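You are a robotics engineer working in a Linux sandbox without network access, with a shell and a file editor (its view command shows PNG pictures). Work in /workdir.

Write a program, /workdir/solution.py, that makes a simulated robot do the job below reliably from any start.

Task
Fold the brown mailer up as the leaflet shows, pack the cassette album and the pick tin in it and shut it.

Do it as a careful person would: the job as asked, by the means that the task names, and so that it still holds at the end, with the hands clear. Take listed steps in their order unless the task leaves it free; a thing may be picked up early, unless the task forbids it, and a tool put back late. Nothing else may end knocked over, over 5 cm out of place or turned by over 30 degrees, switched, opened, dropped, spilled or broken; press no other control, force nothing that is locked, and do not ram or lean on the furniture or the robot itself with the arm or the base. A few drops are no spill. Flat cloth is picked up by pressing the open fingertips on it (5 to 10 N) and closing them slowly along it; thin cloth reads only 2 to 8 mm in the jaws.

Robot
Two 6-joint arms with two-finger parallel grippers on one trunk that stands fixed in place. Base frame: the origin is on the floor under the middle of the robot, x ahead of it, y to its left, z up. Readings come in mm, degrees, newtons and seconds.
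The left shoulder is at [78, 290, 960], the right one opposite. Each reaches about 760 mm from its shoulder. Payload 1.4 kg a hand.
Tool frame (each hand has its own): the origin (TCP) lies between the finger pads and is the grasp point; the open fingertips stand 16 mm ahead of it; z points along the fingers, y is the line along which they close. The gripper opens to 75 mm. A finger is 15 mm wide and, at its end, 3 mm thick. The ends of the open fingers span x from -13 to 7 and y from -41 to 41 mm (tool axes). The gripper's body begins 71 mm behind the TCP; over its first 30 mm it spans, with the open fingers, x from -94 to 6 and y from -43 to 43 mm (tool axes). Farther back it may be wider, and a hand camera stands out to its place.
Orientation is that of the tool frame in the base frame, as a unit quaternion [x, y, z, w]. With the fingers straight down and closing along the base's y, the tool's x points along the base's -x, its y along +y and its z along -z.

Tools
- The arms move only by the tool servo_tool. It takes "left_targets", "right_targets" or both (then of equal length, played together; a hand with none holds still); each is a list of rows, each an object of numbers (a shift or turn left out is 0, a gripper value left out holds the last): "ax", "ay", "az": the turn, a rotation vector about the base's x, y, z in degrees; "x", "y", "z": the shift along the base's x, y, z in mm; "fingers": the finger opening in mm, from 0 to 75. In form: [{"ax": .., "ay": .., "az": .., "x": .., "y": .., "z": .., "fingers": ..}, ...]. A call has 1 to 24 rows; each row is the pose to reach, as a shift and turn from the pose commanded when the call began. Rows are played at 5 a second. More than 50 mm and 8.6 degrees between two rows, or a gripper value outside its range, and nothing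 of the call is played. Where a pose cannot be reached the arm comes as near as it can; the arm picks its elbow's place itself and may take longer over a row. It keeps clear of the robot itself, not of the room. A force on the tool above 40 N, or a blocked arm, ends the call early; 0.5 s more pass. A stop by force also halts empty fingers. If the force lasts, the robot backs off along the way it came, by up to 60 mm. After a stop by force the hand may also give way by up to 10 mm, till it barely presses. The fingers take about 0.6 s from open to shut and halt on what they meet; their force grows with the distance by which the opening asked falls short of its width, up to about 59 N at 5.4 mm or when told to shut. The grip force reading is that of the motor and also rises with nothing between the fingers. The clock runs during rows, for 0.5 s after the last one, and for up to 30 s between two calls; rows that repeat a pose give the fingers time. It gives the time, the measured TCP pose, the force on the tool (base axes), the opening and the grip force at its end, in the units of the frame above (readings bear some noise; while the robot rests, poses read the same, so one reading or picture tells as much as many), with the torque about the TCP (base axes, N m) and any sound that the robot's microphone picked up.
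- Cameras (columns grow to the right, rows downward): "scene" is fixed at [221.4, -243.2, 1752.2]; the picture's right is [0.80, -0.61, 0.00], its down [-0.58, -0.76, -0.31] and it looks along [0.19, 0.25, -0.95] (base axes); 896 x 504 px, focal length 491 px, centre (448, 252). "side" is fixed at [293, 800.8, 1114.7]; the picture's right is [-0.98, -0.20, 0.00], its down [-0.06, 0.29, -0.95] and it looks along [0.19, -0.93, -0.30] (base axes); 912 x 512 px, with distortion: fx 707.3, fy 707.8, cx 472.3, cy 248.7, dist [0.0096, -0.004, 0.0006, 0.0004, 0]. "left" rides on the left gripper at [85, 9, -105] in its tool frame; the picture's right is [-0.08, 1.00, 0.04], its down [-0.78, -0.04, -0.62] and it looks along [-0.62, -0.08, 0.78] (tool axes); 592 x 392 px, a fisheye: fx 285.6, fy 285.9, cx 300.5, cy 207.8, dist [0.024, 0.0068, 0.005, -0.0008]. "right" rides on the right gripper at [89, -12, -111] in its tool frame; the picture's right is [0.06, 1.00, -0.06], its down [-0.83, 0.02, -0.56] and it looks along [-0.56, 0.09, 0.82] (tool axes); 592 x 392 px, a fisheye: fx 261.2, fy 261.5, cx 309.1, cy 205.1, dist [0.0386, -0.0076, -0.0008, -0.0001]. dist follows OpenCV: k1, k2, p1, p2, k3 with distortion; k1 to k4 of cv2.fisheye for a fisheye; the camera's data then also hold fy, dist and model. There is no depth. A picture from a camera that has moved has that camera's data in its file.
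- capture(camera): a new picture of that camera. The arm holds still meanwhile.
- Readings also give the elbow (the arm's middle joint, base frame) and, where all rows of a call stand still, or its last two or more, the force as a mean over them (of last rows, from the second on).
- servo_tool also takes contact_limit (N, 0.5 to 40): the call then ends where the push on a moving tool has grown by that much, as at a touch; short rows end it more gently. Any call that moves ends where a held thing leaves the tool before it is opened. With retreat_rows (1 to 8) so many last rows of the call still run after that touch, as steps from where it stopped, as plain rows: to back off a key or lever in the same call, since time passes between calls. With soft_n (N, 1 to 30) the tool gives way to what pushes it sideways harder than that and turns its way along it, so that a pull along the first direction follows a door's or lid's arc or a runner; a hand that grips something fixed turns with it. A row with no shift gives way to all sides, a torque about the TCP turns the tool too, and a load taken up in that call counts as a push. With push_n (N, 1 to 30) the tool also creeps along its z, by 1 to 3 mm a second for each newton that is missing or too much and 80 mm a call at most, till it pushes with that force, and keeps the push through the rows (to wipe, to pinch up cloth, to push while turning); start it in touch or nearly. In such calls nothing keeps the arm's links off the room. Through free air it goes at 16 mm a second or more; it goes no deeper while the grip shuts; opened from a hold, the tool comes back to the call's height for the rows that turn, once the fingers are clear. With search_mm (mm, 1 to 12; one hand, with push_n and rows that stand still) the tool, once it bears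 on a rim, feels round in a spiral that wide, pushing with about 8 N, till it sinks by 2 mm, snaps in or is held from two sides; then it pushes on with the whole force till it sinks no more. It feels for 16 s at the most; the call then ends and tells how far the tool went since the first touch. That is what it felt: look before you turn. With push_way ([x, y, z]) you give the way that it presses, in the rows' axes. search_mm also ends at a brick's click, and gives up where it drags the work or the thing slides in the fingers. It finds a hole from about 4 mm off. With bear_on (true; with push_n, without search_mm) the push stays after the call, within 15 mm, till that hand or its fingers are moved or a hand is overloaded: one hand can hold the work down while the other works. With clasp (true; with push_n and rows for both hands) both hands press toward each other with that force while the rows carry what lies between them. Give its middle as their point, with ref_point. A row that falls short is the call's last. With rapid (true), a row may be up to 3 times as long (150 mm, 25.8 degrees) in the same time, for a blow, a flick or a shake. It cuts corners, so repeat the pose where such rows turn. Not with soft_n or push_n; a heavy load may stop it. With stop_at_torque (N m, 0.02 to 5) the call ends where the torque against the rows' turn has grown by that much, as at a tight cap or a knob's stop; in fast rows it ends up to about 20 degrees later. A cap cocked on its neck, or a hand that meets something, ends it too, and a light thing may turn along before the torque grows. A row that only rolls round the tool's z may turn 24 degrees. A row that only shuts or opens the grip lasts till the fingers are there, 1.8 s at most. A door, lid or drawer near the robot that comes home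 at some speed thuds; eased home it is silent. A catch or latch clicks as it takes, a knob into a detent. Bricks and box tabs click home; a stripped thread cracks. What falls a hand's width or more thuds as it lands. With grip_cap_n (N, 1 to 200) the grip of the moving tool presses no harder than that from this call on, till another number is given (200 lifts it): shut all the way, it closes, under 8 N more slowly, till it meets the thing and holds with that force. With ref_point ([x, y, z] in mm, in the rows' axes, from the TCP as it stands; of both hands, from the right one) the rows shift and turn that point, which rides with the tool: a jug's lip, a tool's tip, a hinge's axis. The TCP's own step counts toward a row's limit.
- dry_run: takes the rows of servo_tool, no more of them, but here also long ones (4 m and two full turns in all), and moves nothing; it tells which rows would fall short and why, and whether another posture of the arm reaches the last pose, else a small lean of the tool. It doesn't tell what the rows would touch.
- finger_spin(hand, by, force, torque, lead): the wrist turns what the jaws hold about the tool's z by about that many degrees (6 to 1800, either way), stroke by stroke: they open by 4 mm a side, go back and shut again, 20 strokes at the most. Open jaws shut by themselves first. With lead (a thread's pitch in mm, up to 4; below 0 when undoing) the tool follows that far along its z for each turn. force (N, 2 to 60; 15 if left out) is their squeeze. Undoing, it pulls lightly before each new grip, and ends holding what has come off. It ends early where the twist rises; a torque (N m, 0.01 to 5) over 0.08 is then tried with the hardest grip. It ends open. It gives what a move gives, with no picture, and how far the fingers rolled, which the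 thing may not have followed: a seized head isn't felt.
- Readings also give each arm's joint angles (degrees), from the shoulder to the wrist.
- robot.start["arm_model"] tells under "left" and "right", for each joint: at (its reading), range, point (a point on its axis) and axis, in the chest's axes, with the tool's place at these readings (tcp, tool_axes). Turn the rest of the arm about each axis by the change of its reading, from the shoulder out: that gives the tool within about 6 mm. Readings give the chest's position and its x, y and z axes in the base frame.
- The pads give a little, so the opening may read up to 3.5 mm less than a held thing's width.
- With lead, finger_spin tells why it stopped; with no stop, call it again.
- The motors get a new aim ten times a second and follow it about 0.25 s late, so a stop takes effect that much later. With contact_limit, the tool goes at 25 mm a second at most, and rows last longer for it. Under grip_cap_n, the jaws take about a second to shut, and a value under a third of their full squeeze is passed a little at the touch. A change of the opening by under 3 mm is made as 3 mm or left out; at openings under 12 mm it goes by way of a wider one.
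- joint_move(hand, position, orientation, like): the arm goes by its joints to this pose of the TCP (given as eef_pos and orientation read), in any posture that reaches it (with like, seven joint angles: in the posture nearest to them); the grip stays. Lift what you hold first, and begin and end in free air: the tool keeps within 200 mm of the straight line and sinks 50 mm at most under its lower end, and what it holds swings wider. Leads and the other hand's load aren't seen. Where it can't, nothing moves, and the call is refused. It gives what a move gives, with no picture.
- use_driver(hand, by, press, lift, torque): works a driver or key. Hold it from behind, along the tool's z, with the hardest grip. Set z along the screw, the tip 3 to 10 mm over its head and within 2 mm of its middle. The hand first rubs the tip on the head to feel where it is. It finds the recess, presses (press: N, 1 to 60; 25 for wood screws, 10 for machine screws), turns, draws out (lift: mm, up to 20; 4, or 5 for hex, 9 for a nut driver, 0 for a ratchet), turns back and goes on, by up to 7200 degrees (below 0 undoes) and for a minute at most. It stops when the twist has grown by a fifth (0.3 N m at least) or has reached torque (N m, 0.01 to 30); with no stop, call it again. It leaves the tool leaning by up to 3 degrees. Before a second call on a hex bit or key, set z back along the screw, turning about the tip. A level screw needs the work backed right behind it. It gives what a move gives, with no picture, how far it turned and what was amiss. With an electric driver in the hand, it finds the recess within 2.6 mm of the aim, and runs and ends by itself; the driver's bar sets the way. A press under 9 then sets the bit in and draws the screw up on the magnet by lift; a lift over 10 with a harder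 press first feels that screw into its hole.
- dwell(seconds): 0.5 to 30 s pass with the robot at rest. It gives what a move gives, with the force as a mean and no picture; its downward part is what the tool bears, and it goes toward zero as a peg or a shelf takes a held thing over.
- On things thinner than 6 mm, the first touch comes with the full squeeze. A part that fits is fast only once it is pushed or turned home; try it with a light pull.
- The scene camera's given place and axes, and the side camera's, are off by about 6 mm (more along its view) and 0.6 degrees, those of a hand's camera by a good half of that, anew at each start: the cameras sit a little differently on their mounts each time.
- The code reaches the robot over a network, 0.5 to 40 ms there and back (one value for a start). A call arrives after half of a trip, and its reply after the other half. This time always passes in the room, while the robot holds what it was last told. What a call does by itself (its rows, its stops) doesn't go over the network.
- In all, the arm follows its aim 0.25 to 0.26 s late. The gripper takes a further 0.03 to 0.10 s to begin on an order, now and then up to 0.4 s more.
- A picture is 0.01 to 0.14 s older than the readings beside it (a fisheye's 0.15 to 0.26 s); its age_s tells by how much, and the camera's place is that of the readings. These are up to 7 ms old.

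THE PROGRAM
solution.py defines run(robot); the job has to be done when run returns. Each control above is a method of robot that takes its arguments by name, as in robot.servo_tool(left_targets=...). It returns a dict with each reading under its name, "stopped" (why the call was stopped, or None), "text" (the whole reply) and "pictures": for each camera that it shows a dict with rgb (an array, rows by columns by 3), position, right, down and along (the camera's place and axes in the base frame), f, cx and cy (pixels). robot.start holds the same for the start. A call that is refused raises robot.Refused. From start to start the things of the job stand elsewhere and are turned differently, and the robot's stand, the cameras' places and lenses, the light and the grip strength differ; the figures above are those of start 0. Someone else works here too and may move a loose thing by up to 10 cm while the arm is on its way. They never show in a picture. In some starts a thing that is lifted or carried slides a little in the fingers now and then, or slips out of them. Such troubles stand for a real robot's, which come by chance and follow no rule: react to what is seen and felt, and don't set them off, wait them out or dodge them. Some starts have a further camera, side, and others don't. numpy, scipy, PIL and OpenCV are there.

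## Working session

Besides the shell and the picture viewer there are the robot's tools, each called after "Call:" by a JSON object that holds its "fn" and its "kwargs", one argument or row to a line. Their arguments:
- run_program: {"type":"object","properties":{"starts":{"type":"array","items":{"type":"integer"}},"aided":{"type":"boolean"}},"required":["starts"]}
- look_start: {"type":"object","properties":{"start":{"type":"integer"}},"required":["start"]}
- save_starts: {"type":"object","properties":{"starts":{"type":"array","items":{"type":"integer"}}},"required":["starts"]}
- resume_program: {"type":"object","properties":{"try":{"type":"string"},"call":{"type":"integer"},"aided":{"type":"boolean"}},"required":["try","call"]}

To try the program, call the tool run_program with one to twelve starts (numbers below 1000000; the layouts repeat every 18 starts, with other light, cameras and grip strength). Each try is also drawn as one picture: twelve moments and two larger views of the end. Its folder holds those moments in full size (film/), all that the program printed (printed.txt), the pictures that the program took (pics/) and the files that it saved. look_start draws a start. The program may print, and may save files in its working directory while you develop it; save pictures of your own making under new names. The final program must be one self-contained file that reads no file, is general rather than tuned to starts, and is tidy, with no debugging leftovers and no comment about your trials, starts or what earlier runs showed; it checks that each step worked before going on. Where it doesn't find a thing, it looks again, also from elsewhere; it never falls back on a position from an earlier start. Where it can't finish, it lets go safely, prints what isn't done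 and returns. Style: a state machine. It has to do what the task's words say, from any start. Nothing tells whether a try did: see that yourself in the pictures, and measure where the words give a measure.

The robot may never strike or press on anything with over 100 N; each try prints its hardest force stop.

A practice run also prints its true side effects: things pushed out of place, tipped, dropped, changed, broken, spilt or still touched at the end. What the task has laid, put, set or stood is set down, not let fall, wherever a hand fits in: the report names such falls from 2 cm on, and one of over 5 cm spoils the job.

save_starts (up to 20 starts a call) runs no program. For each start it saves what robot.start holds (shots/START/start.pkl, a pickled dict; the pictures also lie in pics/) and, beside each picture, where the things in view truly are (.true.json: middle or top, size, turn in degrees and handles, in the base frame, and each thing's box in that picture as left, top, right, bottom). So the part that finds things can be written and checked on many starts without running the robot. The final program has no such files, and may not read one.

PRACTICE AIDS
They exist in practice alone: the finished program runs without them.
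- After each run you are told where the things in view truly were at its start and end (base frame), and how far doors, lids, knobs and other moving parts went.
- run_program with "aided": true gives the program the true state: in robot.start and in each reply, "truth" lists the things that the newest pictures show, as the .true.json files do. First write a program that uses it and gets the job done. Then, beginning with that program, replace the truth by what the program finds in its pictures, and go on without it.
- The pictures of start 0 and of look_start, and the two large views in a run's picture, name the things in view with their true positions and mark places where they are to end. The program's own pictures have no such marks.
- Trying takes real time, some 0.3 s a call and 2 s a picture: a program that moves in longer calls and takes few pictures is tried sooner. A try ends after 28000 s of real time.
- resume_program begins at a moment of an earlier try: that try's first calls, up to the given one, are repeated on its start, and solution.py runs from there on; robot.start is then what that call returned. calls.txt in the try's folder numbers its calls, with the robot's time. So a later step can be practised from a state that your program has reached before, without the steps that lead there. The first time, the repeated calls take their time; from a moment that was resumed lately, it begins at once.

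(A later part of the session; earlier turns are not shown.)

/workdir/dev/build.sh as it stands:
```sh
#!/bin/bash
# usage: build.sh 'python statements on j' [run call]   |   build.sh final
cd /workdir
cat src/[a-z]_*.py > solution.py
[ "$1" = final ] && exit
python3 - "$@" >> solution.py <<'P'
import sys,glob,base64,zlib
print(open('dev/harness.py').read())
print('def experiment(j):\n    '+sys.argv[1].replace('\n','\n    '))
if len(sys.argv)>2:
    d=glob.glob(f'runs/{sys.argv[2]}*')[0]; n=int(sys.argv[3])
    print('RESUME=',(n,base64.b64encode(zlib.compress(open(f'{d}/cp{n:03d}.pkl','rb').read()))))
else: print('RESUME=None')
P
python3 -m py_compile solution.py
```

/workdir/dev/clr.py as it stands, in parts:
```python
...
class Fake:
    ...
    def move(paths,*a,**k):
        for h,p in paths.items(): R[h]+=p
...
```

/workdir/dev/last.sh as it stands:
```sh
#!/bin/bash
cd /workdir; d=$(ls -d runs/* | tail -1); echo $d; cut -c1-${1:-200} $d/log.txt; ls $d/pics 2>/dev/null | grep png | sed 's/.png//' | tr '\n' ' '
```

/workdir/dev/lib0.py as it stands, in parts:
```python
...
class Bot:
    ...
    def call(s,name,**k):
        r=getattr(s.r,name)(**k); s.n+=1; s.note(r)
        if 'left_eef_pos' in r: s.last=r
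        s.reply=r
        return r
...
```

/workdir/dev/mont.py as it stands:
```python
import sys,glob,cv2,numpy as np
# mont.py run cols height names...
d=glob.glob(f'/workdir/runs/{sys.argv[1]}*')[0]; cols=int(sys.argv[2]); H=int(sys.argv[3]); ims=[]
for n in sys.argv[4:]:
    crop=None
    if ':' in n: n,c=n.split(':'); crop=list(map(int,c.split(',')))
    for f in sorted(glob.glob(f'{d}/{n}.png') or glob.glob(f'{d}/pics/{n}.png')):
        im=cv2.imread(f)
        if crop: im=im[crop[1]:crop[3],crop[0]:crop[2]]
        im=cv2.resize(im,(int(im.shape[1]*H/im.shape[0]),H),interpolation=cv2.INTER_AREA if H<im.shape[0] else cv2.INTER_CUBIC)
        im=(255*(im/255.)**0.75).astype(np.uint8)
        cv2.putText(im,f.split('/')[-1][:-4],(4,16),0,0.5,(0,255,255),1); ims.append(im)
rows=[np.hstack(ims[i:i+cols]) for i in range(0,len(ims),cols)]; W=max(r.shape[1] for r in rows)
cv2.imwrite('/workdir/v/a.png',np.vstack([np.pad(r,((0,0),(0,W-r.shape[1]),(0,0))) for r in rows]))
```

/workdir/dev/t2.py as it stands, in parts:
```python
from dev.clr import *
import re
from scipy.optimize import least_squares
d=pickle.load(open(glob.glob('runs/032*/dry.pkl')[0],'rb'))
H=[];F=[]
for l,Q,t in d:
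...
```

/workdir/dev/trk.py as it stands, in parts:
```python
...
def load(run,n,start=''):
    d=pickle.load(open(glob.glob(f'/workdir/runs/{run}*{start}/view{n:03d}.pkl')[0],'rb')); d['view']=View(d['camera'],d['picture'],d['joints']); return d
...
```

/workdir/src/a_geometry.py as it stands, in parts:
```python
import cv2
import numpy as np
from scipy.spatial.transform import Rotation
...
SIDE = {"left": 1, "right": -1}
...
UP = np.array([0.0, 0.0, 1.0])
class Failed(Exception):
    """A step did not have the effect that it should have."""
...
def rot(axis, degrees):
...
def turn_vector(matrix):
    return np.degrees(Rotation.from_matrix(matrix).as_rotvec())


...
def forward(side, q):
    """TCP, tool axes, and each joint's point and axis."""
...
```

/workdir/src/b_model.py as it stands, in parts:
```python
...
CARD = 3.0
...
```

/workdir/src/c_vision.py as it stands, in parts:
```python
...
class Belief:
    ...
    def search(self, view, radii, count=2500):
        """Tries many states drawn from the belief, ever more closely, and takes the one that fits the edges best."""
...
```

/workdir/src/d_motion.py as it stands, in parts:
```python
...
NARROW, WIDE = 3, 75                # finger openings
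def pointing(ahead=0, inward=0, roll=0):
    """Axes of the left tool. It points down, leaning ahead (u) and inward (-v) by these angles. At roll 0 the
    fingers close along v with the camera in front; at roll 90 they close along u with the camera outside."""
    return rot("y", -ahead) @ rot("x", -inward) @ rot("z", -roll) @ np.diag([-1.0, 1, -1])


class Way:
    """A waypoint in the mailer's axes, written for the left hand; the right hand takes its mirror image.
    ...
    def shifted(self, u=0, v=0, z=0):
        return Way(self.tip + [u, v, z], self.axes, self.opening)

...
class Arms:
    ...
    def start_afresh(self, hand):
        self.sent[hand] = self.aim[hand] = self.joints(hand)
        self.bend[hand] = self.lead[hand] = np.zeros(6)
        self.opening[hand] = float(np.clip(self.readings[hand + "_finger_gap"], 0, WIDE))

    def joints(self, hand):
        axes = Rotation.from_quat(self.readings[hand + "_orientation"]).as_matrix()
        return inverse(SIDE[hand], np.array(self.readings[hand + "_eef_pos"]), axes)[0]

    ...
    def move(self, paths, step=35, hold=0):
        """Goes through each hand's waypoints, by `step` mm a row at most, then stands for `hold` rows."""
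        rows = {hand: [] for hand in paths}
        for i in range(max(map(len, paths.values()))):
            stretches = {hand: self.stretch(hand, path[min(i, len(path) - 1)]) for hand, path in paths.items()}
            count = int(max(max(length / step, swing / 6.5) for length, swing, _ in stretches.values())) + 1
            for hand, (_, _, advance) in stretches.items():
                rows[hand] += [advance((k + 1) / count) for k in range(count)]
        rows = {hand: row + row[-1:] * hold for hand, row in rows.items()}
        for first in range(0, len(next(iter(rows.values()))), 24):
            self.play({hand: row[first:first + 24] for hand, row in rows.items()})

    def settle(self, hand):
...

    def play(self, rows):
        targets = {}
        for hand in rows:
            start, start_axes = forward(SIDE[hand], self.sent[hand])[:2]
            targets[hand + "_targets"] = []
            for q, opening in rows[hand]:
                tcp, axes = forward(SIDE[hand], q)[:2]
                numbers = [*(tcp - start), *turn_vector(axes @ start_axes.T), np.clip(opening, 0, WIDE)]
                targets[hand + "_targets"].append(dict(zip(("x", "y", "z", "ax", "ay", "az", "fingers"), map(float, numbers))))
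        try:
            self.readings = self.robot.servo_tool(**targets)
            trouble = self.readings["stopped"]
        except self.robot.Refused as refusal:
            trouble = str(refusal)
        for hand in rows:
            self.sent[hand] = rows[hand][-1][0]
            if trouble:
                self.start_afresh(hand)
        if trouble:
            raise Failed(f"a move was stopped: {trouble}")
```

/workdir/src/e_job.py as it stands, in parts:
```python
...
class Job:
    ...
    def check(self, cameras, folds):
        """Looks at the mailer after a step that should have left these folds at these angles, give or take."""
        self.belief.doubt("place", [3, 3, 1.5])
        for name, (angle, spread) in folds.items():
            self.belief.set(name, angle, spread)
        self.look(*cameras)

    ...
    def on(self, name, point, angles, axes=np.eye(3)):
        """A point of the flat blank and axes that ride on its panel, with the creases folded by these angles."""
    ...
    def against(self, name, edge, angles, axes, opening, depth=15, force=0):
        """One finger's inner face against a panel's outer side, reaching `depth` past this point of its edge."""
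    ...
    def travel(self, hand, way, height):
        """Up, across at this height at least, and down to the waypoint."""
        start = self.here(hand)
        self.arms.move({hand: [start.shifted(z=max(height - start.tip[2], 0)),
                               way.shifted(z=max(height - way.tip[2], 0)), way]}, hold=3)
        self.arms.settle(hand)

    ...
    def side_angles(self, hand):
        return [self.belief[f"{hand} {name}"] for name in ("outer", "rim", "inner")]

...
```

Call:
{"fn": "resume_program", "kwargs": {
  "try": "054_start0",
  "call": 125,
  "aided": true
}}

```text
start 0: the program ran to its end; ended at 312 s after 8 calls; force stops 1, the hardest at 46 N; side effects: order right inner is still touched; picture: runs/057_start0/film.png
truly, at the start (base frame, mm): brown mailer middle [386.0, 23.0, 739.0], turned -93.0 degrees; cassette album middle [509.0, 304.0, 771.0], turned -88.0 degrees; brown mailer inside top [390.0, 23.0, 740.0], turned -93.0 degrees; pick tin middle [470.0, -324.0, 746.0], turned 140.0 degrees; brown mailer left front ear middle [308.0, 147.0, 739.0], turned to -0.0 degrees (shut 90.0, open 0.0); brown mailer left outer wall middle [393.0, 151.0, 739.0], turned to -0.0 degrees (shut 90.0, open 0.0); brown mailer left wall top middle [394.0, 183.0, 739.0], turned to 0.0 degrees (shut 90.0, open 0.0); brown mailer front wall middle [301.0, 27.0, 739.0], turned to 0.0 degrees (shut 90.0, open 0.0); brown mailer left inner wall middle [396.0, 215.0, 739.0], turned to 0.0 degrees (shut 90.0, open 0.0); brown mailer left back ear middle [477.0, 139.0, 739.0], turned to 0.0 degrees (shut 90.0, open 0.0); brown mailer back wall middle [472.0, 19.0, 739.0], turned to -0.0 degrees (shut 90.0, open 0.0);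 brown mailer right front ear middle [296.0, -93.0, 739.0], turned to -0.0 degrees (shut 90.0, open 0.0); brown mailer right outer wall middle [380.0, -104.0, 739.0], turned to -0.0 degrees (shut 90.0, open 0.0); brown mailer left lid wing middle [562.0, 123.0, 739.0], turned to 0.0 degrees (shut 90.0, open 0.0); brown mailer lid middle [556.0, 15.0, 739.0], turned to -0.0 degrees (shut 90.0, open 0.0); brown mailer right wall top middle [378.0, -137.0, 739.0], turned to 0.0 degrees (shut 90.0, open 0.0)
truly, at the end (base frame, mm): brown mailer middle [417.0, -37.0, 739.0], turned -85.0 degrees; cassette album middle [509.0, 304.0, 771.0], turned -88.0 degrees; brown mailer inside top [421.0, -37.0, 741.0], turned -85.0 degrees; pick tin middle [470.0, -324.0, 746.0], turned 140.0 degrees; brown mailer right inner wall middle [424.0, -112.0, 816.0], turned to 1.6 degrees (shut 90.0, open 0.0); brown mailer left front ear middle [373.0, 59.0, 771.0], turned to 79.1 degrees (shut 90.0, open 0.0); brown mailer right wall top middle [427.0, -139.0, 799.0], turned to 62.9 degrees (shut 90.0, open 0.0); brown mailer front wall middle [357.0, -43.0, 768.0], turned to 82.6 degrees (shut 90.0, open 0.0); brown mailer left back ear middle [452.0, 66.0, 775.0], turned to 79.7 degrees (shut 90.0, open 0.0); brown mailer right front ear middle [391.0, -136.0, 770.0], turned to 88.2 degrees (shut 90.0, open 0.0); brown mailer left outer wall middle [405.0, 90.0, 740.0], turned to 0.2 degrees (shut 90.0, open 0.0); brown mailer right outer wall middle [427.0, -138.0, 768.0], turned to 83.4 degrees (shut 90.0, open 0.0); brown mailer back wall middle [484.0, -31.0, 767.0], turned to 68.2 degrees (shut 90.0, open 0.0); brown mailer right back ear middle [469.0, -129.0, 774.0], turned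 to 86.6 degrees (shut 90.0, open 0.0); brown mailer left wall top middle [403.0, 122.0, 742.0], turned to 21.9 degrees (shut 90.0, open 0.0); brown mailer right lid wing middle [516.0, -134.0, 849.0], turned to 32.1 degrees (shut 90.0, open 0.0)
truly, parts that move: brown mailer left front ear turns from 90 (shut) to 0 (open) degrees: -0 at the start, -0 to 79.1 on the way, 79.1 at the end; brown mailer left outer wall turns from 90 (shut) to 0 (open) degrees: -0 at the start, -0 to 0.7 on the way, 0.2 at the end; brown mailer left wall top turns from 90 (shut) to 0 (open) degrees: 0 at the start, 0 to 22 on the way, 21.9 at the end; brown mailer front wall turns from 90 (shut) to 0 (open) degrees: 0 at the start, 0 to 86 on the way, 82.6 at the end; brown mailer left inner wall turns from 90 (shut) to 0 (open) degrees: 0 at the start, 0 to 0.1 on the way, 0.1 at the end; brown mailer left back ear turns from 90 (shut) to 0 (open) degrees: 0 at the start, 0 to 79.7 on the way, 79.7 at the end; brown mailer back wall turns from 90 (shut) to 0 (open) degrees: -0 at the start, -0 to 68.2 on the way, 68.2 at the end; brown mailer right front ear turns from 90 (shut) to 0 (open) degrees: -0 at the start, -0 to 91.7 on the way, 88.2 at the end
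```

```bash
cd /workdir && dev/last.sh
```

```text
runs/057_start0
125 AID (0.9 0.4 0.3) 0 bm=[396,-38,739]-87/0 ca=[509,304,771]-88/0 pt=[470,-324,746]140/0 lfe=79 lwt=22 F=86 lbe=80 B=68 rfe=80 L=-1 rwt=18 rbe=77 rlw=32
126 travel r(-7 213 18) e(-1 0 0) F(0 0 1)  
127 roll_side r(-5 185 39) e(1 -1 2) F(-1 -3 0)  row=11 rwt=29 riw=6
129 roll_side r(-2 87 100) e(4 -1 0) F(-1 4 -5)  bm=[399,-41,740]-86/1 low=1 F=83 rfe=92 row=91 rwt=17 riw=-1 rbe=92
130 roll_side r(-11 62 87) e(-6 4 -2) F(0 0 1)  bm=[399,-40,739]-86/0 rfe=90 row=90 rwt=40 riw=10 rbe=96
131 roll_side r(-13 64 72) e(-7 6 5) F(-15 0 34)  rfe=88 row=84 rwt=62 rbe=87
   !! 132 {'stopped': 'stopped in row 4 (right hand): the force on the tool passed its limit at 46 N (the readings are from after the stop); the commanded pose is now the measured one', 'stopped in ro
132 unpin l(3 45 11) e(0 0 -71) F(0 0 0)  bm=[417,-37,739]-85/0 low=0 row=83 rwt=63 riw=2
File "solution.py", line 649, in move | File "solution.py", line 680, in play | <run_path>.Failed: a move was stopped: stopped in row 4 (right hand): the force on the tool passed its limit at 46 N (th
133 snap ('scene',) 
END bm=[417,-37,739]-85/0 ca=[509,304,771]-88/0 pt=[470,-324,746]140/0 lfe=79 lwt=22 F=83 lbe=80 B=68 rfe=88 row=83 L=-1 rwt=63 riw=2 rbe=87 rlw=32
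163_right 172_scene 
```

```bash
cd /workdir && ls runs/057*/film runs/057*/ && python3 dev/mont.py 057 2 450 film/12* film/11* 
```

```text
runs/057_start0/:
calls.txt
cp125.pkl
cp126.pkl
cp127.pkl
cp129.pkl
cp130.pkl
cp131.pkl
cp132.pkl
cp133.pkl
film
film.png
log.txt
pics
printed.txt
solution.py
view133.pkl

runs/057_start0/film:
00_293s.png
01_293s.png
02_311s.png
03_311s.png
04_311s.png
05_311s.png
06_312s.png
07_312s.png
08_312s.png
09_312s.png
10_312s.png
11_312s.png
```

View /workdir/runs/057_start0/film.png

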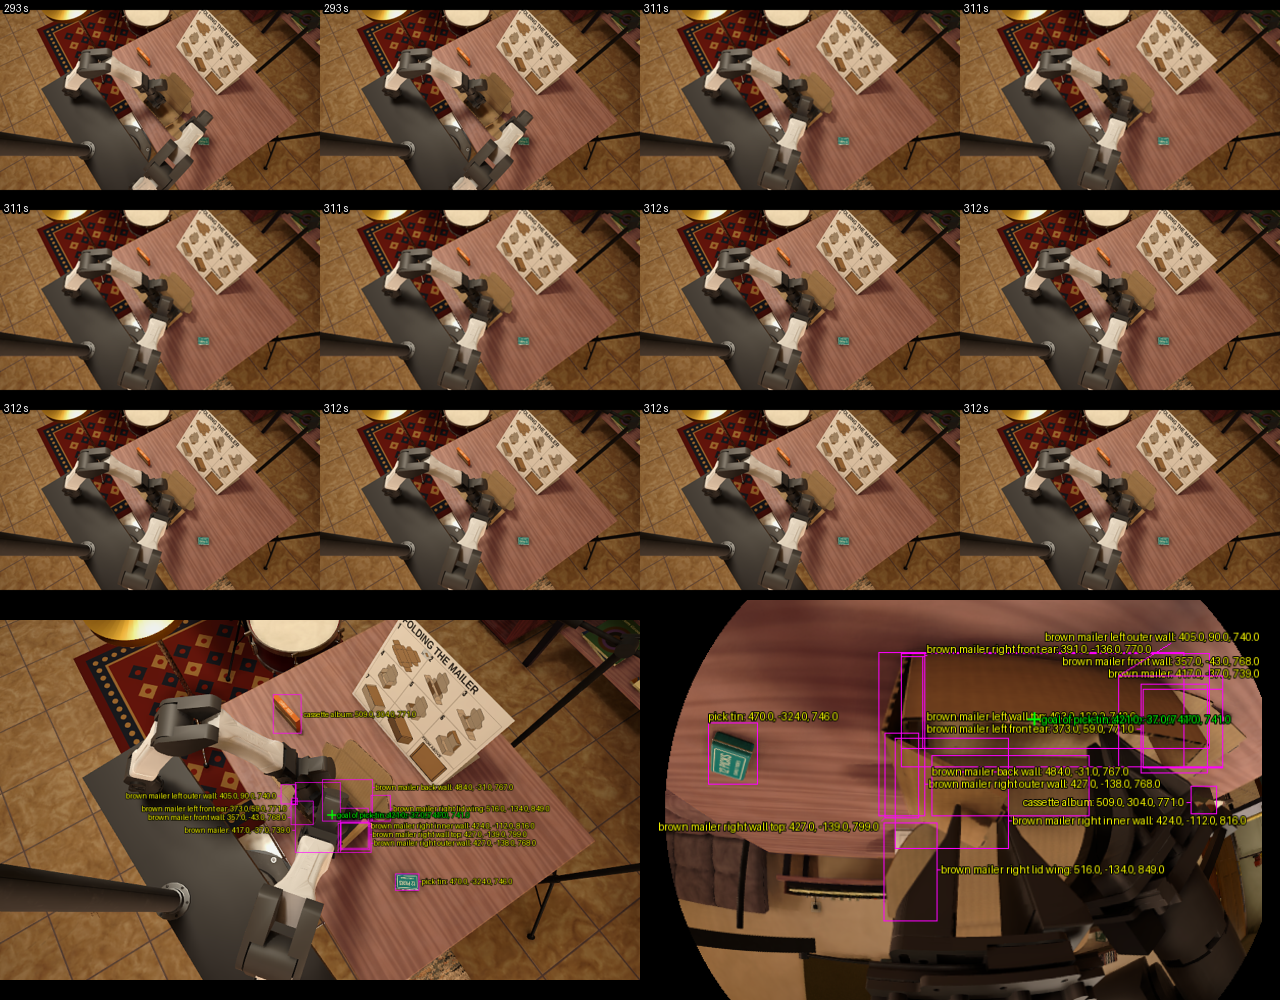

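```bash
cd /workdir
python3 - <<'P'
from dev.ed import *
sub('roll_side','''
    def raise_side(self, hand):
        """Takes the side flap by its end and stands the outer wall up."""
        a, b, h = self.belief["size"]

        def grip(outer, inner, force=0, opening=0, depth=22):
            point = self.on("left inner", (-6, a + 2 * h + 2.5 - depth, CARD / 2), (outer, inner * 0.8, inner * 0.2))[0]
            return Way(point, rot("x", outer + inner - 90) @ pointing(20), opening, 0, rot("x", outer) @ UP * force)

        def under(angles, *rest):
            return self.against("left inner", (-6, a + 2 * h + 2.5), angles, grip(0, 47).axes, *rest)

        first = under(self.side_angles(hand), 36, 20)
        self.travel(hand, first.shifted(v=22), 60)
        self.arms.move({hand: [first, under((5, 34, 8), 30, 22, 1.5), grip(5, 42)]}, 5, hold=2)
        self.arms.move({hand: [grip(20, 40, 2), grip(50, 30, 2), grip(70, 24, 2), grip(88, 22, 2)]}, 8, hold=5)
        self.arms.move({hand: [grip(70, 20, 1), grip(50, 20), grip(48, 20, 0, 36), grip(48, 20, 0, 36, -20)]}, 12, hold=5)
        self.check([hand], {hand + " outer": (47, 8), hand + " rim": (20, 8), hand + " inner": (0, 4)})

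    def roll_side(self, hand):
        """Pushes the side flap over the ears till its inner wall is level."""
        a, b, h = self.belief["size"]

        def at(outer, inner, force=0, clear=2):
            axes = pointing(*(np.interp(outer + inner, (70, 120, 180), keys) for keys in ((15, 25, 32), (52, 25, 5))))
            point, panel = self.on("left inner", (-6, a + 2 * h - 15, -clear), (outer, inner * 0.65, inner * 0.35))
            return Way(point, axes, finger=-1, force=force * panel[:, 2])

        outer, rim, inner = self.side_angles(hand)
        self.travel(hand, at(outer, rim + inner, 0, 18), 135)
        self.arms.move({hand: [at(88, angle, 2) for angle in np.linspace(rim + inner + 15, 92, 4)]}, 8, hold=2)
''')
P
dev/build.sh 'j.check([]); j.raise_side("right"); j.roll_side("right"); need("row",70); need("rwt",40); j.unpin("left",80); j.check(["left"]); j.hold_ear("left"); j.check([]); snap("side"); need("row",70); j.tuck_side("right"); snap("scene")' 054 125
```

```text
(no output)
```

Call:
{"fn": "resume_program", "kwargs": {
  "try": "054_start0",
  "call": 125,
  "aided": true
}}

```text
start 0: the program ran to its end; ended at 339 s after 20 calls; force stops 0; side effects: order left back ear is still touched; order right side is still touched; order right inner is still touched; order left front ear is still touched; picture: runs/058_start0/film.png
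truly, at the start (base frame, mm): brown mailer middle [386.0, 23.0, 739.0], turned -93.0 degrees; cassette album middle [509.0, 304.0, 771.0], turned -88.0 degrees; brown mailer inside top [390.0, 23.0, 740.0], turned -93.0 degrees; pick tin middle [470.0, -324.0, 746.0], turned 140.0 degrees; brown mailer left front ear middle [308.0, 147.0, 739.0], turned to -0.0 degrees (shut 90.0, open 0.0); brown mailer left outer wall middle [393.0, 151.0, 739.0], turned to -0.0 degrees (shut 90.0, open 0.0); brown mailer left wall top middle [394.0, 183.0, 739.0], turned to 0.0 degrees (shut 90.0, open 0.0); brown mailer front wall middle [301.0, 27.0, 739.0], turned to 0.0 degrees (shut 90.0, open 0.0); brown mailer left inner wall middle [396.0, 215.0, 739.0], turned to 0.0 degrees (shut 90.0, open 0.0); brown mailer left back ear middle [477.0, 139.0, 739.0], turned to 0.0 degrees (shut 90.0, open 0.0); brown mailer back wall middle [472.0, 19.0, 739.0], turned to -0.0 degrees (shut 90.0, open 0.0); brown mailer right front ear middle [296.0, -93.0, 739.0], turned to -0.0 degrees (shut 90.0, open 0.0); brown mailer right outer wall middle [380.0, -104.0, 739.0], turned to -0.0 degrees (shut 90.0, open 0.0); brown mailer left lid wing middle [562.0, 123.0, 739.0], turned to 0.0 degrees (shut 90.0, open 0.0); brown mailer lid middle [556.0, 15.0, 739.0], turned to -0.0 degrees (shut 90.0, open 0.0); brown mailer right wall top middle [378.0, -137.0, 739.0], turned to 0.0 degrees (shut 90.0, open 0.0)
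truly, at the end (base frame, mm): brown mailer middle [401.0, -41.0, 740.0], turned -85.0 degrees; cassette album middle [509.0, 304.0, 771.0], turned -88.0 degrees; brown mailer inside top [405.0, -40.0, 741.0], turned -85.0 degrees; pick tin middle [470.0, -324.0, 746.0], turned 140.0 degrees; brown mailer right inner wall middle [409.0, -129.0, 772.0], turned to 104.3 degrees (shut 90.0, open 0.0); brown mailer right outer wall middle [410.0, -139.0, 769.0], turned to 89.7 degrees (shut 90.0, open 0.0); brown mailer right wall top middle [409.0, -136.0, 800.0], turned to 69.5 degrees (shut 90.0, open 0.0); brown mailer left back ear middle [423.0, 66.0, 768.0], turned to 69.0 degrees (shut 90.0, open 0.0); brown mailer right front ear middle [374.0, -138.0, 771.0], turned to 90.1 degrees (shut 90.0, open 0.0); brown mailer left outer wall middle [389.0, 86.0, 740.0], turned to 0.5 degrees (shut 90.0, open 0.0); brown mailer right back ear middle [441.0, -132.0, 768.0], turned to 89.5 degrees (shut 90.0, open 0.0); brown mailer left front ear middle [355.0, 56.0, 770.0], turned to 77.4 degrees (shut 90.0, open 0.0); brown mailer left wall top middle [385.0, 119.0, 742.0], turned to 22.0 degrees (shut 90.0, open 0.0); brown mailer left inner wall middle [382.0, 148.0, 754.0], turned to 0.1 degrees (shut 90.0, open 0.0); brown mailer left lid wing middle [446.0, 73.0, 855.0], turned to 0.1 degrees (shut 90.0, open 0.0); brown mailer right lid wing middle [458.0, -142.0, 855.0], turned to 23.6 degrees (shut 90.0, open 0.0)
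truly, parts that move: brown mailer left front ear turns from 90 (shut) to 0 (open) degrees: -0 at the start, -0 to 79.1 on the way, 77.4 at the end; brown mailer left outer wall turns from 90 (shut) to 0 (open) degrees: -0 at the start, -0 to 0.6 on the way, 0.5 at the end; brown mailer left wall top turns from 90 (shut) to 0 (open) degrees: 0 at the start, 0 to 22 on the way, 22 at the end; brown mailer front wall turns from 90 (shut) to 0 (open) degrees: 0 at the start, 0 to 86 on the way, 81.6 at the end; brown mailer left inner wall turns from 90 (shut) to 0 (open) degrees: 0 at the start, 0 to 0.1 on the way, 0.1 at the end; brown mailer left back ear turns from 90 (shut) to 0 (open) degrees: 0 at the start, 0 to 79.7 on the way, 69 at the end; brown mailer back wall turns from 90 (shut) to 0 (open) degrees: -0 at the start, -0 to 68 on the way, 68 at the end; brown mailer right front ear turns from 90 (shut) to 0 (open) degrees: -0 at the start, -0 to 98.9 on the way, 90.1 at the end
```

```bash
cd /workdir && dev/last.sh
```

```text
runs/058_start0
125 AID (0.9 0.4 0.3) 0 bm=[396,-38,739]-87/0 ca=[509,304,771]-88/0 pt=[470,-324,746]140/0 lfe=79 lwt=22 F=86 lbe=80 B=68 rfe=80 L=-1 rwt=18 rbe=77 rlw=32
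126 travel r(-7 213 18) e(-1 0 0) F(0 0 1)  
127 raise_side r(-5 184 38) e(1 -1 2) F(1 -3 0)  row=11 rwt=29 riw=6
129 raise_side r(-3 86 98) e(3 -1 0) F(0 5 -6)  bm=[398,-41,740]-86/1 low=1 F=82 rfe=95 row=91 rwt=18 riw=0 rbe=93
130 raise_side r(-4 169 123) e(2 0 2) F(0 0 -1)  bm=[397,-42,739]-87/0 rfe=80 row=47 riw=1 rbe=77
131 AID (0.0 -0.5 -0.2) [105] 
132 travel r(-5 177 75) e(1 0 0) F(0 0 0)  
133 roll_side r(-13 59 67) e(-7 0 -1) F(-3 1 5)  F=81 rfe=99 row=92 rwt=50 riw=39 rbe=101
134 unpin l(8 45 85) e(6 -4 2) F(0 0 0)  bm=[401,-40,739]-86/0 rfe=92 row=91 rwt=51 riw=37 rbe=99
135 AID (-0.0 0.1 -0.2) [66] 
136 travel l(50 102 78) e(2 1 0) F(0 0 1)  low=0
137 hold_ear l(31 101 37) e(-1 0 -1) F(0 0 1)  
139 hold_ear l(15 110 22) e(-5 4 -2) F(-1 5 23)  bm=[400,-40,740]-85/1 lfe=78 lbe=70 rfe=90 row=90 rwt=53 riw=36 rbe=90
139 AID (0.0 0.0 0.0) 0 
140 snap ('side',) 
141 tuck_side r(-5 86 58) e(2 -4 1) F(-1 -1 3)  bm=[401,-40,740]-85/1 rwt=59 riw=45 rlw=14
142 tuck_side r(-4 83 41) e(2 -4 3) F(0 -1 3)  lbe=69 rfe=89 row=87 rwt=76 riw=52 rbe=89 rlw=24
143 tuck_side r(-3 87 32) e(3 0 2) F(-1 0 4)  bm=[401,-41,740]-85/1 rfe=90 row=89 rwt=72 riw=77
   !! 144 {'stopped': 'stopped in row 4 (right hand): the held thing left the tool; the commanded pose is now the measured one', 'stopped in row 4 (right hand)': 'the held thing left the tool; the com
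144 tuck_side r(-2 94 27) e(4 -1 4) F(-3 1 10)  lfe=77 row=90 rwt=70 riw=104 rbe=90
File "solution.py", line 649, in move | File "solution.py", line 680, in play | <run_path>.Failed: a move was stopped: stopped in row 4 (right hand): the held thing left the tool; the commanded pose i
145 snap ('scene',) F=82
END bm=[401,-41,740]-85/1 ca=[509,304,771]-88/0 pt=[470,-324,746]140/0 lfe=77 lwt=22 F=82 lbe=69 B=68 rfe=90 row=90 L=-1 rwt=70 riw=104 rbe=90 rlw=24
163_right 170_right 174_left 180_side 185_scene 
```

```bash
cd /workdir
grep -h "out of reach" runs/*/log.txt | head -3 | cut -c1-400
python3 - <<'P'
from dev.ed import *
f='/workdir/src/d_motion.py'
rep('''        for first in range(0, len(next(iter(rows.values()))), 24):
            self.play({hand: row[first:first + 24] for hand, row in rows.items()})
''','''        played = 0
        while played < len(next(iter(rows.values()))):
            played += self.play({hand: row[played:played + 24] for hand, row in rows.items()})
''',f)
sub('play','''
    def play(self, rows):
        """Plays rows of joint angles and openings in one call. Gives how many of them were played."""
        targets = {}
        for hand in rows:
            start, start_axes = forward(SIDE[hand], self.sent[hand])[:2]
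            targets[hand + "_targets"] = []
            for q, opening in rows[hand]:
                tcp, axes = forward(SIDE[hand], q)[:2]
                numbers = [*(tcp - start), *turn_vector(axes @ start_axes.T), np.clip(opening, 0, WIDE)]
                targets[hand + "_targets"].append(dict(zip(("x", "y", "z", "ax", "ay", "az", "fingers"), map(float, numbers))))
        try:
            self.readings = self.robot.servo_tool(**targets)
            trouble = self.readings["stopped"]
        except self.robot.Refused as refusal:
            trouble = str(refusal)
        for hand in rows:
            self.sent[hand] = self.joints(hand) if trouble else rows[hand][-1][0]
        if not trouble:
            return len(rows[hand])
        if "left the tool" in trouble:
            return int(re.search(r"row (\\d+)", trouble + " row 24")[1])
        for hand in rows:
            self.start_afresh(hand)
        raise Failed(f"a move was stopped: {trouble}")
''',f)
rep('import cv2\n','import re\n\nimport cv2\n','/workdir/src/a_geometry.py')
P
dev/build.sh 'j.check([]); j.tuck_side("right"); j.arms.move({"left":[j.here("left")]}); j.arms.grip("left",30); j.unpin("left",80); snap("scene","left")' 058 140
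```

```text
   ?? 9 ["left hand out of reach, approached as far as the arm can: row 16 (row 16: the arm would meet the robot's body; short by 5.0 mm and 6.0 degrees)"]
   ?? 25 ['right hand out of reach, approached as far as the arm can: row 1 (row 1: the arm would meet the other arm; short by 10.0 mm and 1.0 degrees)']
   ?? 26 ['left hand out of reach, approached as far as the arm can: row 4 (row 4: the arm would meet the other arm; short by 13.0 mm and 0.0 degrees)']
```

Call:
{"fn": "resume_program", "kwargs": {
  "try": "058_start0",
  "call": 140,
  "aided": true
}}

```text
start 0: the program ran to its end; ended at 349 s after 14 calls; force stops 0; side effects: none; picture: runs/059_start0/film.png
truly, at the start (base frame, mm): brown mailer middle [386.0, 23.0, 739.0], turned -93.0 degrees; cassette album middle [509.0, 304.0, 771.0], turned -88.0 degrees; brown mailer inside top [390.0, 23.0, 740.0], turned -93.0 degrees; pick tin middle [470.0, -324.0, 746.0], turned 140.0 degrees; brown mailer left front ear middle [308.0, 147.0, 739.0], turned to -0.0 degrees (shut 90.0, open 0.0); brown mailer left outer wall middle [393.0, 151.0, 739.0], turned to -0.0 degrees (shut 90.0, open 0.0); brown mailer left wall top middle [394.0, 183.0, 739.0], turned to 0.0 degrees (shut 90.0, open 0.0); brown mailer front wall middle [301.0, 27.0, 739.0], turned to 0.0 degrees (shut 90.0, open 0.0); brown mailer left inner wall middle [396.0, 215.0, 739.0], turned to 0.0 degrees (shut 90.0, open 0.0); brown mailer left back ear middle [477.0, 139.0, 739.0], turned to 0.0 degrees (shut 90.0, open 0.0); brown mailer back wall middle [472.0, 19.0, 739.0], turned to -0.0 degrees (shut 90.0, open 0.0); brown mailer right front ear middle [296.0, -93.0, 739.0], turned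 to -0.0 degrees (shut 90.0, open 0.0); brown mailer right outer wall middle [380.0, -104.0, 739.0], turned to -0.0 degrees (shut 90.0, open 0.0); brown mailer left lid wing middle [562.0, 123.0, 739.0], turned to 0.0 degrees (shut 90.0, open 0.0); brown mailer lid middle [556.0, 15.0, 739.0], turned to -0.0 degrees (shut 90.0, open 0.0); brown mailer right wall top middle [378.0, -137.0, 739.0], turned to 0.0 degrees (shut 90.0, open 0.0)
truly, at the end (base frame, mm): brown mailer middle [399.0, -42.0, 739.0], turned -83.0 degrees; cassette album middle [509.0, 304.0, 771.0], turned -88.0 degrees; brown mailer inside top [403.0, -42.0, 740.0], turned -83.0 degrees; pick tin middle [470.0, -324.0, 746.0], turned 140.0 degrees; brown mailer left lid wing middle [445.0, 72.0, 853.0], turned to 0.1 degrees (shut 90.0, open 0.0); brown mailer right wall top middle [410.0, -138.0, 799.0], turned to 60.1 degrees (shut 90.0, open 0.0); brown mailer right front ear middle [375.0, -141.0, 770.0], turned to 89.3 degrees (shut 90.0, open 0.0); brown mailer right inner wall middle [407.0, -111.0, 786.0], turned to 62.9 degrees (shut 90.0, open 0.0); brown mailer left back ear middle [420.0, 65.0, 767.0], turned to 69.2 degrees (shut 90.0, open 0.0); brown mailer right outer wall middle [410.0, -140.0, 768.0], turned to 89.1 degrees (shut 90.0, open 0.0); brown mailer right lid wing middle [461.0, -142.0, 854.0], turned to 24.5 degrees (shut 90.0, open 0.0); brown mailer left front ear middle [352.0, 53.0, 770.0], turned to 78.2 degrees (shut 90.0, open 0.0); brown mailer right back ear middle [441.0, -133.0, 767.0], turned to 89.5 degrees (shut 90.0, open 0.0); brown mailer lid middle [458.0, -36.0, 852.0], turned to -1.0 degrees (shut 90.0, open 0.0); brown mailer left outer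 wall middle [384.0, 84.0, 739.0], turned to 0.4 degrees (shut 90.0, open 0.0); brown mailer front wall middle [339.0, -49.0, 768.0], turned to 82.0 degrees (shut 90.0, open 0.0)
truly, parts that move: brown mailer left front ear turns from 90 (shut) to 0 (open) degrees: -0 at the start, -0 to 79.1 on the way, 78.2 at the end; brown mailer left outer wall turns from 90 (shut) to 0 (open) degrees: -0 at the start, -0 to 0.6 on the way, 0.4 at the end; brown mailer left wall top turns from 90 (shut) to 0 (open) degrees: 0 at the start, 0 to 22 on the way, 22 at the end; brown mailer front wall turns from 90 (shut) to 0 (open) degrees: 0 at the start, 0 to 86 on the way, 82 at the end; brown mailer left inner wall turns from 90 (shut) to 0 (open) degrees: 0 at the start, 0 to 0.1 on the way, 0.1 at the end; brown mailer left back ear turns from 90 (shut) to 0 (open) degrees: 0 at the start, 0 to 79.7 on the way, 69.2 at the end; brown mailer back wall turns from 90 (shut) to 0 (open) degrees: -0 at the start, -0 to 68 on the way, 68 at the end; brown mailer right front ear turns from 90 (shut) to 0 (open) degrees: -0 at the start, -0 to 98.9 on the way, 89.3 at the end
```

```bash
cd /workdir && dev/last.sh
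```

```text
runs/059_start0
140 AID (0.0 0.0 0.0) 0 bm=[400,-40,740]-85/1 ca=[509,304,771]-88/0 pt=[470,-324,746]140/0 lfe=78 lwt=22 F=81 lbe=70 B=68 rfe=90 row=90 L=-1 rwt=53 riw=36 rbe=90 rlw=32
141 tuck_side r(-5 86 58) e(2 -5 1) F(0 -1 3)  bm=[401,-40,740]-85/1 rwt=60 riw=45 rlw=14
142 tuck_side r(-4 83 40) e(2 -4 2) F(0 -1 2)  bm=[401,-41,740]-85/1 rfe=89 row=87 rwt=76 riw=53 rbe=89 rlw=24
143 tuck_side r(-3 87 31) e(3 0 2) F(-1 0 4)  lbe=69 rfe=92 row=90 rwt=72 riw=80 rbe=90
144 tuck_side r(-2 94 25) e(4 -1 2) F(-2 0 8)  bm=[401,-40,740]-84/1 lfe=77 rfe=90 rwt=65 riw=108
146 tuck_side r(-1 96 26) e(1 1 1) F(2 -1 -2)  bm=[401,-41,740]-84/1 riw=115
148 tuck_side r(-37 93 97) e(-1 -1 1) F(1 0 -1)  rwt=62 riw=63
149 AID (0.2 0.7 -0.2) [75] 
150 experiment l(20 108 24) e(1 -1 2) F(1 1 1)  rfe=89 row=89 rwt=61
152 unpin l(26 104 109) e(6 -5 5) F(0 1 -2)  bm=[399,-42,739]-83/0 lfe=78 F=82 rwt=60
154 snap ('scene', 'left') 
END bm=[399,-42,739]-83/0 ca=[509,304,771]-88/0 pt=[470,-324,746]140/0 lfe=78 lwt=22 F=82 lbe=69 B=68 rfe=89 row=89 L=-1 rwt=60 riw=63 rbe=90 rlw=24
181_side 190_right 195_scene 196_left 
```

```bash
cd /workdir && python3 dev/mont.py 059 2 420 190_right 196_left 181_side:300,150,700,420 195_scene:350,170,600,400; python3 - <<'P'
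import pickle
T=pickle.load(open('/workdir/runs/059_start0/cp154.pkl','rb'))[3]
for k in('riw','rwt','row','rfe','F','bm'): print(T[k])
P
```

```text
{'name': 'brown mailer right inner wall', 'centre': [407.0, -111.0, 786.0], 'handles': [[405.0, -93.0, 774.0]], 'moves': 'turns', 'axis': [-0.99, -0.11, 0.0], 'pivot': [410.0, -135.0, 801.0], 'now': 62.9, 'shut_open': [90.0, 0.0]}
{'name': 'brown mailer right wall top', 'centre': [410.0, -138.0, 799.0], 'moves': 'turns', 'axis': [-0.99, -0.11, 0.0], 'pivot': [410.0, -141.0, 797.0], 'now': 60.1, 'shut_open': [90.0, 0.0]}
{'name': 'brown mailer right outer wall', 'centre': [410.0, -140.0, 768.0], 'moves': 'turns', 'axis': [-0.99, -0.11, 0.0], 'pivot': [410.0, -140.0, 739.0], 'now': 89.1, 'shut_open': [90.0, 0.0]}
{'name': 'brown mailer right front ear', 'centre': [375.0, -141.0, 770.0], 'handles': [[395.0, -139.0, 769.0]], 'moves': 'turns', 'axis': [-0.14, -0.02, 0.99], 'pivot': [350.0, -144.0, 769.0], 'now': 89.3, 'shut_open': [90.0, 0.0]}
{'name': 'brown mailer front wall', 'centre': [339.0, -49.0, 768.0], 'moves': 'turns', 'axis': [-0.11, 0.99, 0.0], 'pivot': [343.0, -49.0, 739.0], 'now': 82.0, 'shut_open': [90.0, 0.0]}
{'name': 'brown mailer', 'centre': [399.0, -42.0, 739.0], 'size': [196.0, 113.0, 3.0], 'yaw': -83.0, 'tilt': 0, 'foot_top_z': [737.0, 740.0]}
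```

View /workdir/v/a.png

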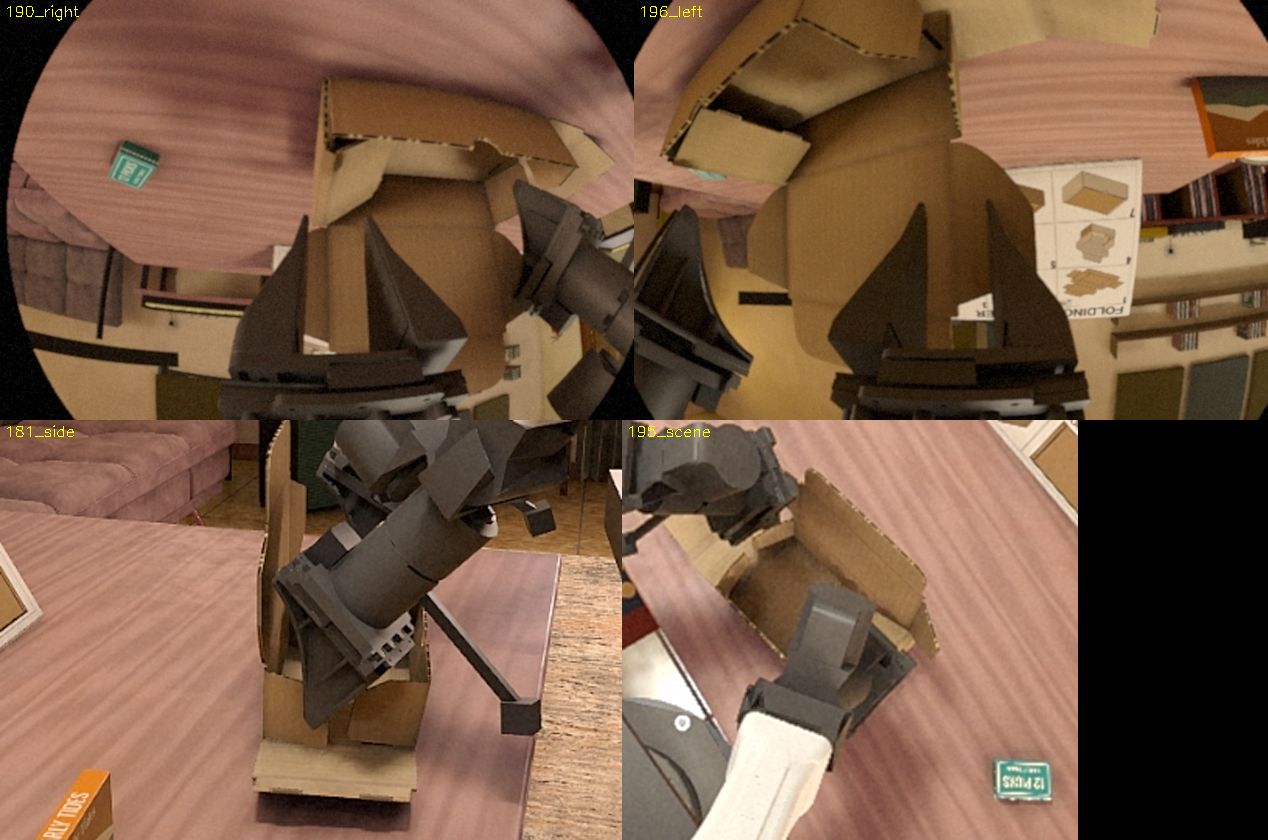

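```bash
cd /workdir
dev/build.sh 'j.check([]); a,b,h=j.belief["size"]
j.hold_base("right",5,20)
def before(wall,f=0): return j.against("front", (1 - b - h, a - 25), [wall], pointing(30, 20, 90), 30,15,f)
j.travel("left", before(70), 85)
for t in (1,10,30):
    j.arms.move({"left":[before(94,2)]},8,hold=3); j.robot.dwell(seconds=t); snap("scene"); j.arms.move({"left":[before(70)]},8,hold=5)
j.robot.dwell(seconds=30); snap("scene","left","side")' 059 154
```

```text
(no output)
```

Call:
{"fn": "resume_program", "kwargs": {
  "try": "059_start0",
  "call": 154,
  "aided": true
}}

```text
start 0: the program ran to its end; ended at 353 s after 2 calls; force stops 0; side effects: none; picture: runs/060_start0/film.png
truly, at the start (base frame, mm): brown mailer middle [386.0, 23.0, 739.0], turned -93.0 degrees; cassette album middle [509.0, 304.0, 771.0], turned -88.0 degrees; brown mailer inside top [390.0, 23.0, 740.0], turned -93.0 degrees; pick tin middle [470.0, -324.0, 746.0], turned 140.0 degrees; brown mailer left front ear middle [308.0, 147.0, 739.0], turned to -0.0 degrees (shut 90.0, open 0.0); brown mailer left outer wall middle [393.0, 151.0, 739.0], turned to -0.0 degrees (shut 90.0, open 0.0); brown mailer left wall top middle [394.0, 183.0, 739.0], turned to 0.0 degrees (shut 90.0, open 0.0); brown mailer front wall middle [301.0, 27.0, 739.0], turned to 0.0 degrees (shut 90.0, open 0.0); brown mailer left inner wall middle [396.0, 215.0, 739.0], turned to 0.0 degrees (shut 90.0, open 0.0); brown mailer left back ear middle [477.0, 139.0, 739.0], turned to 0.0 degrees (shut 90.0, open 0.0); brown mailer back wall middle [472.0, 19.0, 739.0], turned to -0.0 degrees (shut 90.0, open 0.0); brown mailer right front ear middle [296.0, -93.0, 739.0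], turned to -0.0 degrees (shut 90.0, open 0.0); brown mailer right outer wall middle [380.0, -104.0, 739.0], turned to -0.0 degrees (shut 90.0, open 0.0); brown mailer left lid wing middle [562.0, 123.0, 739.0], turned to 0.0 degrees (shut 90.0, open 0.0); brown mailer lid middle [556.0, 15.0, 739.0], turned to -0.0 degrees (shut 90.0, open 0.0); brown mailer right wall top middle [378.0, -137.0, 739.0], turned to 0.0 degrees (shut 90.0, open 0.0)
truly, at the end (base frame, mm): brown mailer middle [399.0, -42.0, 739.0], turned -83.0 degrees; cassette album middle [509.0, 304.0, 771.0], turned -88.0 degrees; brown mailer inside top [403.0, -42.0, 740.0], turned -83.0 degrees; pick tin middle [470.0, -324.0, 746.0], turned 140.0 degrees; brown mailer left lid wing middle [460.0, 74.0, 852.0], turned to 0.1 degrees (shut 90.0, open 0.0); brown mailer back wall middle [460.0, -35.0, 768.0], turned to 81.2 degrees (shut 90.0, open 0.0); brown mailer front wall middle [339.0, -49.0, 768.0], turned to 81.9 degrees (shut 90.0, open 0.0); brown mailer right inner wall middle [411.0, -150.0, 804.0], turned to 62.8 degrees (shut 90.0, open 0.0); brown mailer right front ear middle [375.0, -145.0, 770.0], turned to 80.7 degrees (shut 90.0, open 0.0); brown mailer right back ear middle [446.0, -137.0, 770.0], turned to 79.9 degrees (shut 90.0, open 0.0); brown mailer left back ear middle [424.0, 65.0, 770.0], turned to 69.2 degrees (shut 90.0, open 0.0); brown mailer lid middle [473.0, -34.0, 851.0], turned to -0.2 degrees (shut 90.0, open 0.0); brown mailer right outer wall middle [412.0, -158.0, 762.0], turned to 51.6 degrees (shut 90.0, open 0.0); brown mailer left front ear middle [352.0, 53.0, 770.0], turned to 78.2 degrees (shut 90.0, open 0.0); brown mailer right wall top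 middle [414.0, -176.0, 788.0], turned to 38.9 degrees (shut 90.0, open 0.0); brown mailer right lid wing middle [476.0, -141.0, 853.0], turned to 24.6 degrees (shut 90.0, open 0.0)
truly, parts that move: brown mailer left front ear turns from 90 (shut) to 0 (open) degrees: -0 at the start, -0 to 78.4 on the way, 78.2 at the end; brown mailer left outer wall turns from 90 (shut) to 0 (open) degrees: -0 at the start, -0 to 0.5 on the way, 0.4 at the end; brown mailer left wall top turns from 90 (shut) to 0 (open) degrees: 0 at the start, 0 to 22 on the way, 22 at the end; brown mailer front wall turns from 90 (shut) to 0 (open) degrees: 0 at the start, 0 to 82 on the way, 81.9 at the end; brown mailer left inner wall turns from 90 (shut) to 0 (open) degrees: 0 at the start, 0 to 0.1 on the way, 0.1 at the end; brown mailer left back ear turns from 90 (shut) to 0 (open) degrees: 0 at the start, 0 to 69.5 on the way, 69.2 at the end; brown mailer back wall turns from 90 (shut) to 0 (open) degrees: -0 at the start, -0 to 89.7 on the way, 81.2 at the end; brown mailer right front ear turns from 90 (shut) to 0 (open) degrees: -0 at the start, -0 to 91.5 on the way, 80.7 at the end
```

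```bash
cd /workdir && dev/last.sh
```

```text
runs/060_start0
154 AID (0.0 0.0 0.0) 0 bm=[399,-42,739]-83/0 ca=[509,304,771]-88/0 pt=[470,-324,746]140/0 lfe=78 lwt=22 F=82 lbe=69 B=68 rfe=89 row=89 L=-1 rwt=60 riw=63 rbe=90 rlw=24
   !! 155 {'stopped': 'stopped in row 20 (right hand): the arm was blocked (forearm on something outside); the commanded pose is now the measured one', 'stopped in row 20 (right hand)': 'the arm was b
155 travel r(4 21 47) e(-1 1 32) F(-1 0 -1)  B=82 rfe=81 row=52 L=0 rwt=39 rbe=81 rlw=25
File "solution.py", line 652, in move | File "solution.py", line 687, in play | <run_path>.Failed: a move was stopped: stopped in row 20 (right hand): the arm was blocked (forearm on something outside
156 snap ('scene',) B=81 rbe=80
END bm=[399,-42,739]-83/0 ca=[509,304,771]-88/0 pt=[470,-324,746]140/0 lfe=78 lwt=22 F=82 lbe=69 B=81 rfe=81 row=52 rwt=39 riw=63 rbe=80 rlw=25
198_left 200_scene 
```

```bash
cd /workdir
dev/build.sh 'j.check([]); QUIET.append(1); j.stand_front("right"); j.roll_side("right"); j.unpin("left",80); j.check(["left"]); j.hold_ear("left"); j.check(["right"]); QUIET.pop(); need("row",70); j.tuck_side("right"); snap("scene")' 058 131
```

```text
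(no output)
```

Call:
{"fn": "resume_program", "kwargs": {
  "try": "058_start0",
  "call": 131,
  "aided": true
}}

```text
start 0: the program ran to its end; ended at 358 s after 24 calls; force stops 0; side effects: order left back ear is still touched; order left front ear is still touched; picture: runs/061_start0/film.png
truly, at the start (base frame, mm): brown mailer middle [386.0, 23.0, 739.0], turned -93.0 degrees; cassette album middle [509.0, 304.0, 771.0], turned -88.0 degrees; brown mailer inside top [390.0, 23.0, 740.0], turned -93.0 degrees; pick tin middle [470.0, -324.0, 746.0], turned 140.0 degrees; brown mailer left front ear middle [308.0, 147.0, 739.0], turned to -0.0 degrees (shut 90.0, open 0.0); brown mailer left outer wall middle [393.0, 151.0, 739.0], turned to -0.0 degrees (shut 90.0, open 0.0); brown mailer left wall top middle [394.0, 183.0, 739.0], turned to 0.0 degrees (shut 90.0, open 0.0); brown mailer front wall middle [301.0, 27.0, 739.0], turned to 0.0 degrees (shut 90.0, open 0.0); brown mailer left inner wall middle [396.0, 215.0, 739.0], turned to 0.0 degrees (shut 90.0, open 0.0); brown mailer left back ear middle [477.0, 139.0, 739.0], turned to 0.0 degrees (shut 90.0, open 0.0); brown mailer back wall middle [472.0, 19.0, 739.0], turned to -0.0 degrees (shut 90.0, open 0.0); brown mailer right front ear middle [296.0, -93.0, 739.0], turned to -0.0 degrees (shut 90.0, open 0.0); brown mailer right outer wall middle [380.0, -104.0, 739.0], turned to -0.0 degrees (shut 90.0, open 0.0); brown mailer left lid wing middle [562.0, 123.0, 739.0], turned to 0.0 degrees (shut 90.0, open 0.0); brown mailer lid middle [556.0, 15.0, 739.0], turned to -0.0 degrees (shut 90.0, open 0.0); brown mailer right wall top middle [378.0, -137.0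, 739.0], turned to 0.0 degrees (shut 90.0, open 0.0)
truly, at the end (base frame, mm): brown mailer middle [401.0, -43.0, 740.0], turned -85.0 degrees; cassette album middle [509.0, 304.0, 771.0], turned -88.0 degrees; brown mailer inside top [405.0, -43.0, 741.0], turned -85.0 degrees; pick tin middle [470.0, -324.0, 746.0], turned 140.0 degrees; brown mailer left back ear middle [425.0, 63.0, 768.0], turned to 70.3 degrees (shut 90.0, open 0.0); brown mailer left outer wall middle [390.0, 84.0, 739.0], turned to 0.6 degrees (shut 90.0, open 0.0); brown mailer left front ear middle [357.0, 53.0, 770.0], turned to 78.6 degrees (shut 90.0, open 0.0); brown mailer left wall top middle [387.0, 116.0, 741.0], turned to 22.0 degrees (shut 90.0, open 0.0); brown mailer right wall top middle [409.0, -142.0, 801.0], turned to 57.5 degrees (shut 90.0, open 0.0); brown mailer right inner wall middle [407.0, -114.0, 789.0], turned to 62.9 degrees (shut 90.0, open 0.0); brown mailer left inner wall middle [385.0, 145.0, 753.0], turned to 0.1 degrees (shut 90.0, open 0.0); brown mailer right front ear middle [374.0, -141.0, 771.0], turned to 88.9 degrees (shut 90.0, open 0.0); brown mailer left lid wing middle [449.0, 70.0, 854.0], turned to 0.1 degrees (shut 90.0, open 0.0); brown mailer right outer wall middle [409.0, -143.0, 770.0], turned to 86.7 degrees (shut 90.0, open 0.0); brown mailer right lid wing middle [459.0, -145.0, 855.0], turned to 22.1 degrees (shut 90.0, open 0.0); brown mailer right back ear middle [440.0, -135.0, 769.0], turned to 89.3 degrees (shut 90.0, open 0.0)
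truly, parts that move: brown mailer left front ear turns from 90 (shut) to 0 (open) degrees: -0 at the start, -0 to 79.1 on the way, 78.6 at the end; brown mailer left outer wall turns from 90 (shut) to 0 (open) degrees: -0 at the start, -0 to 0.6 on the way, 0.6 at the end; brown mailer left wall top turns from 90 (shut) to 0 (open) degrees: 0 at the start, 0 to 22 on the way, 22 at the end; brown mailer front wall turns from 90 (shut) to 0 (open) degrees: 0 at the start, 0 to 92.4 on the way, 83.7 at the end; brown mailer left inner wall turns from 90 (shut) to 0 (open) degrees: 0 at the start, 0 to 0.1 on the way, 0.1 at the end; brown mailer left back ear turns from 90 (shut) to 0 (open) degrees: 0 at the start, 0 to 79.7 on the way, 70.3 at the end; brown mailer back wall turns from 90 (shut) to 0 (open) degrees: -0 at the start, -0 to 67.9 on the way, 67.9 at the end; brown mailer right front ear turns from 90 (shut) to 0 (open) degrees: -0 at the start, -0 to 95.9 on the way, 88.9 at the end
```

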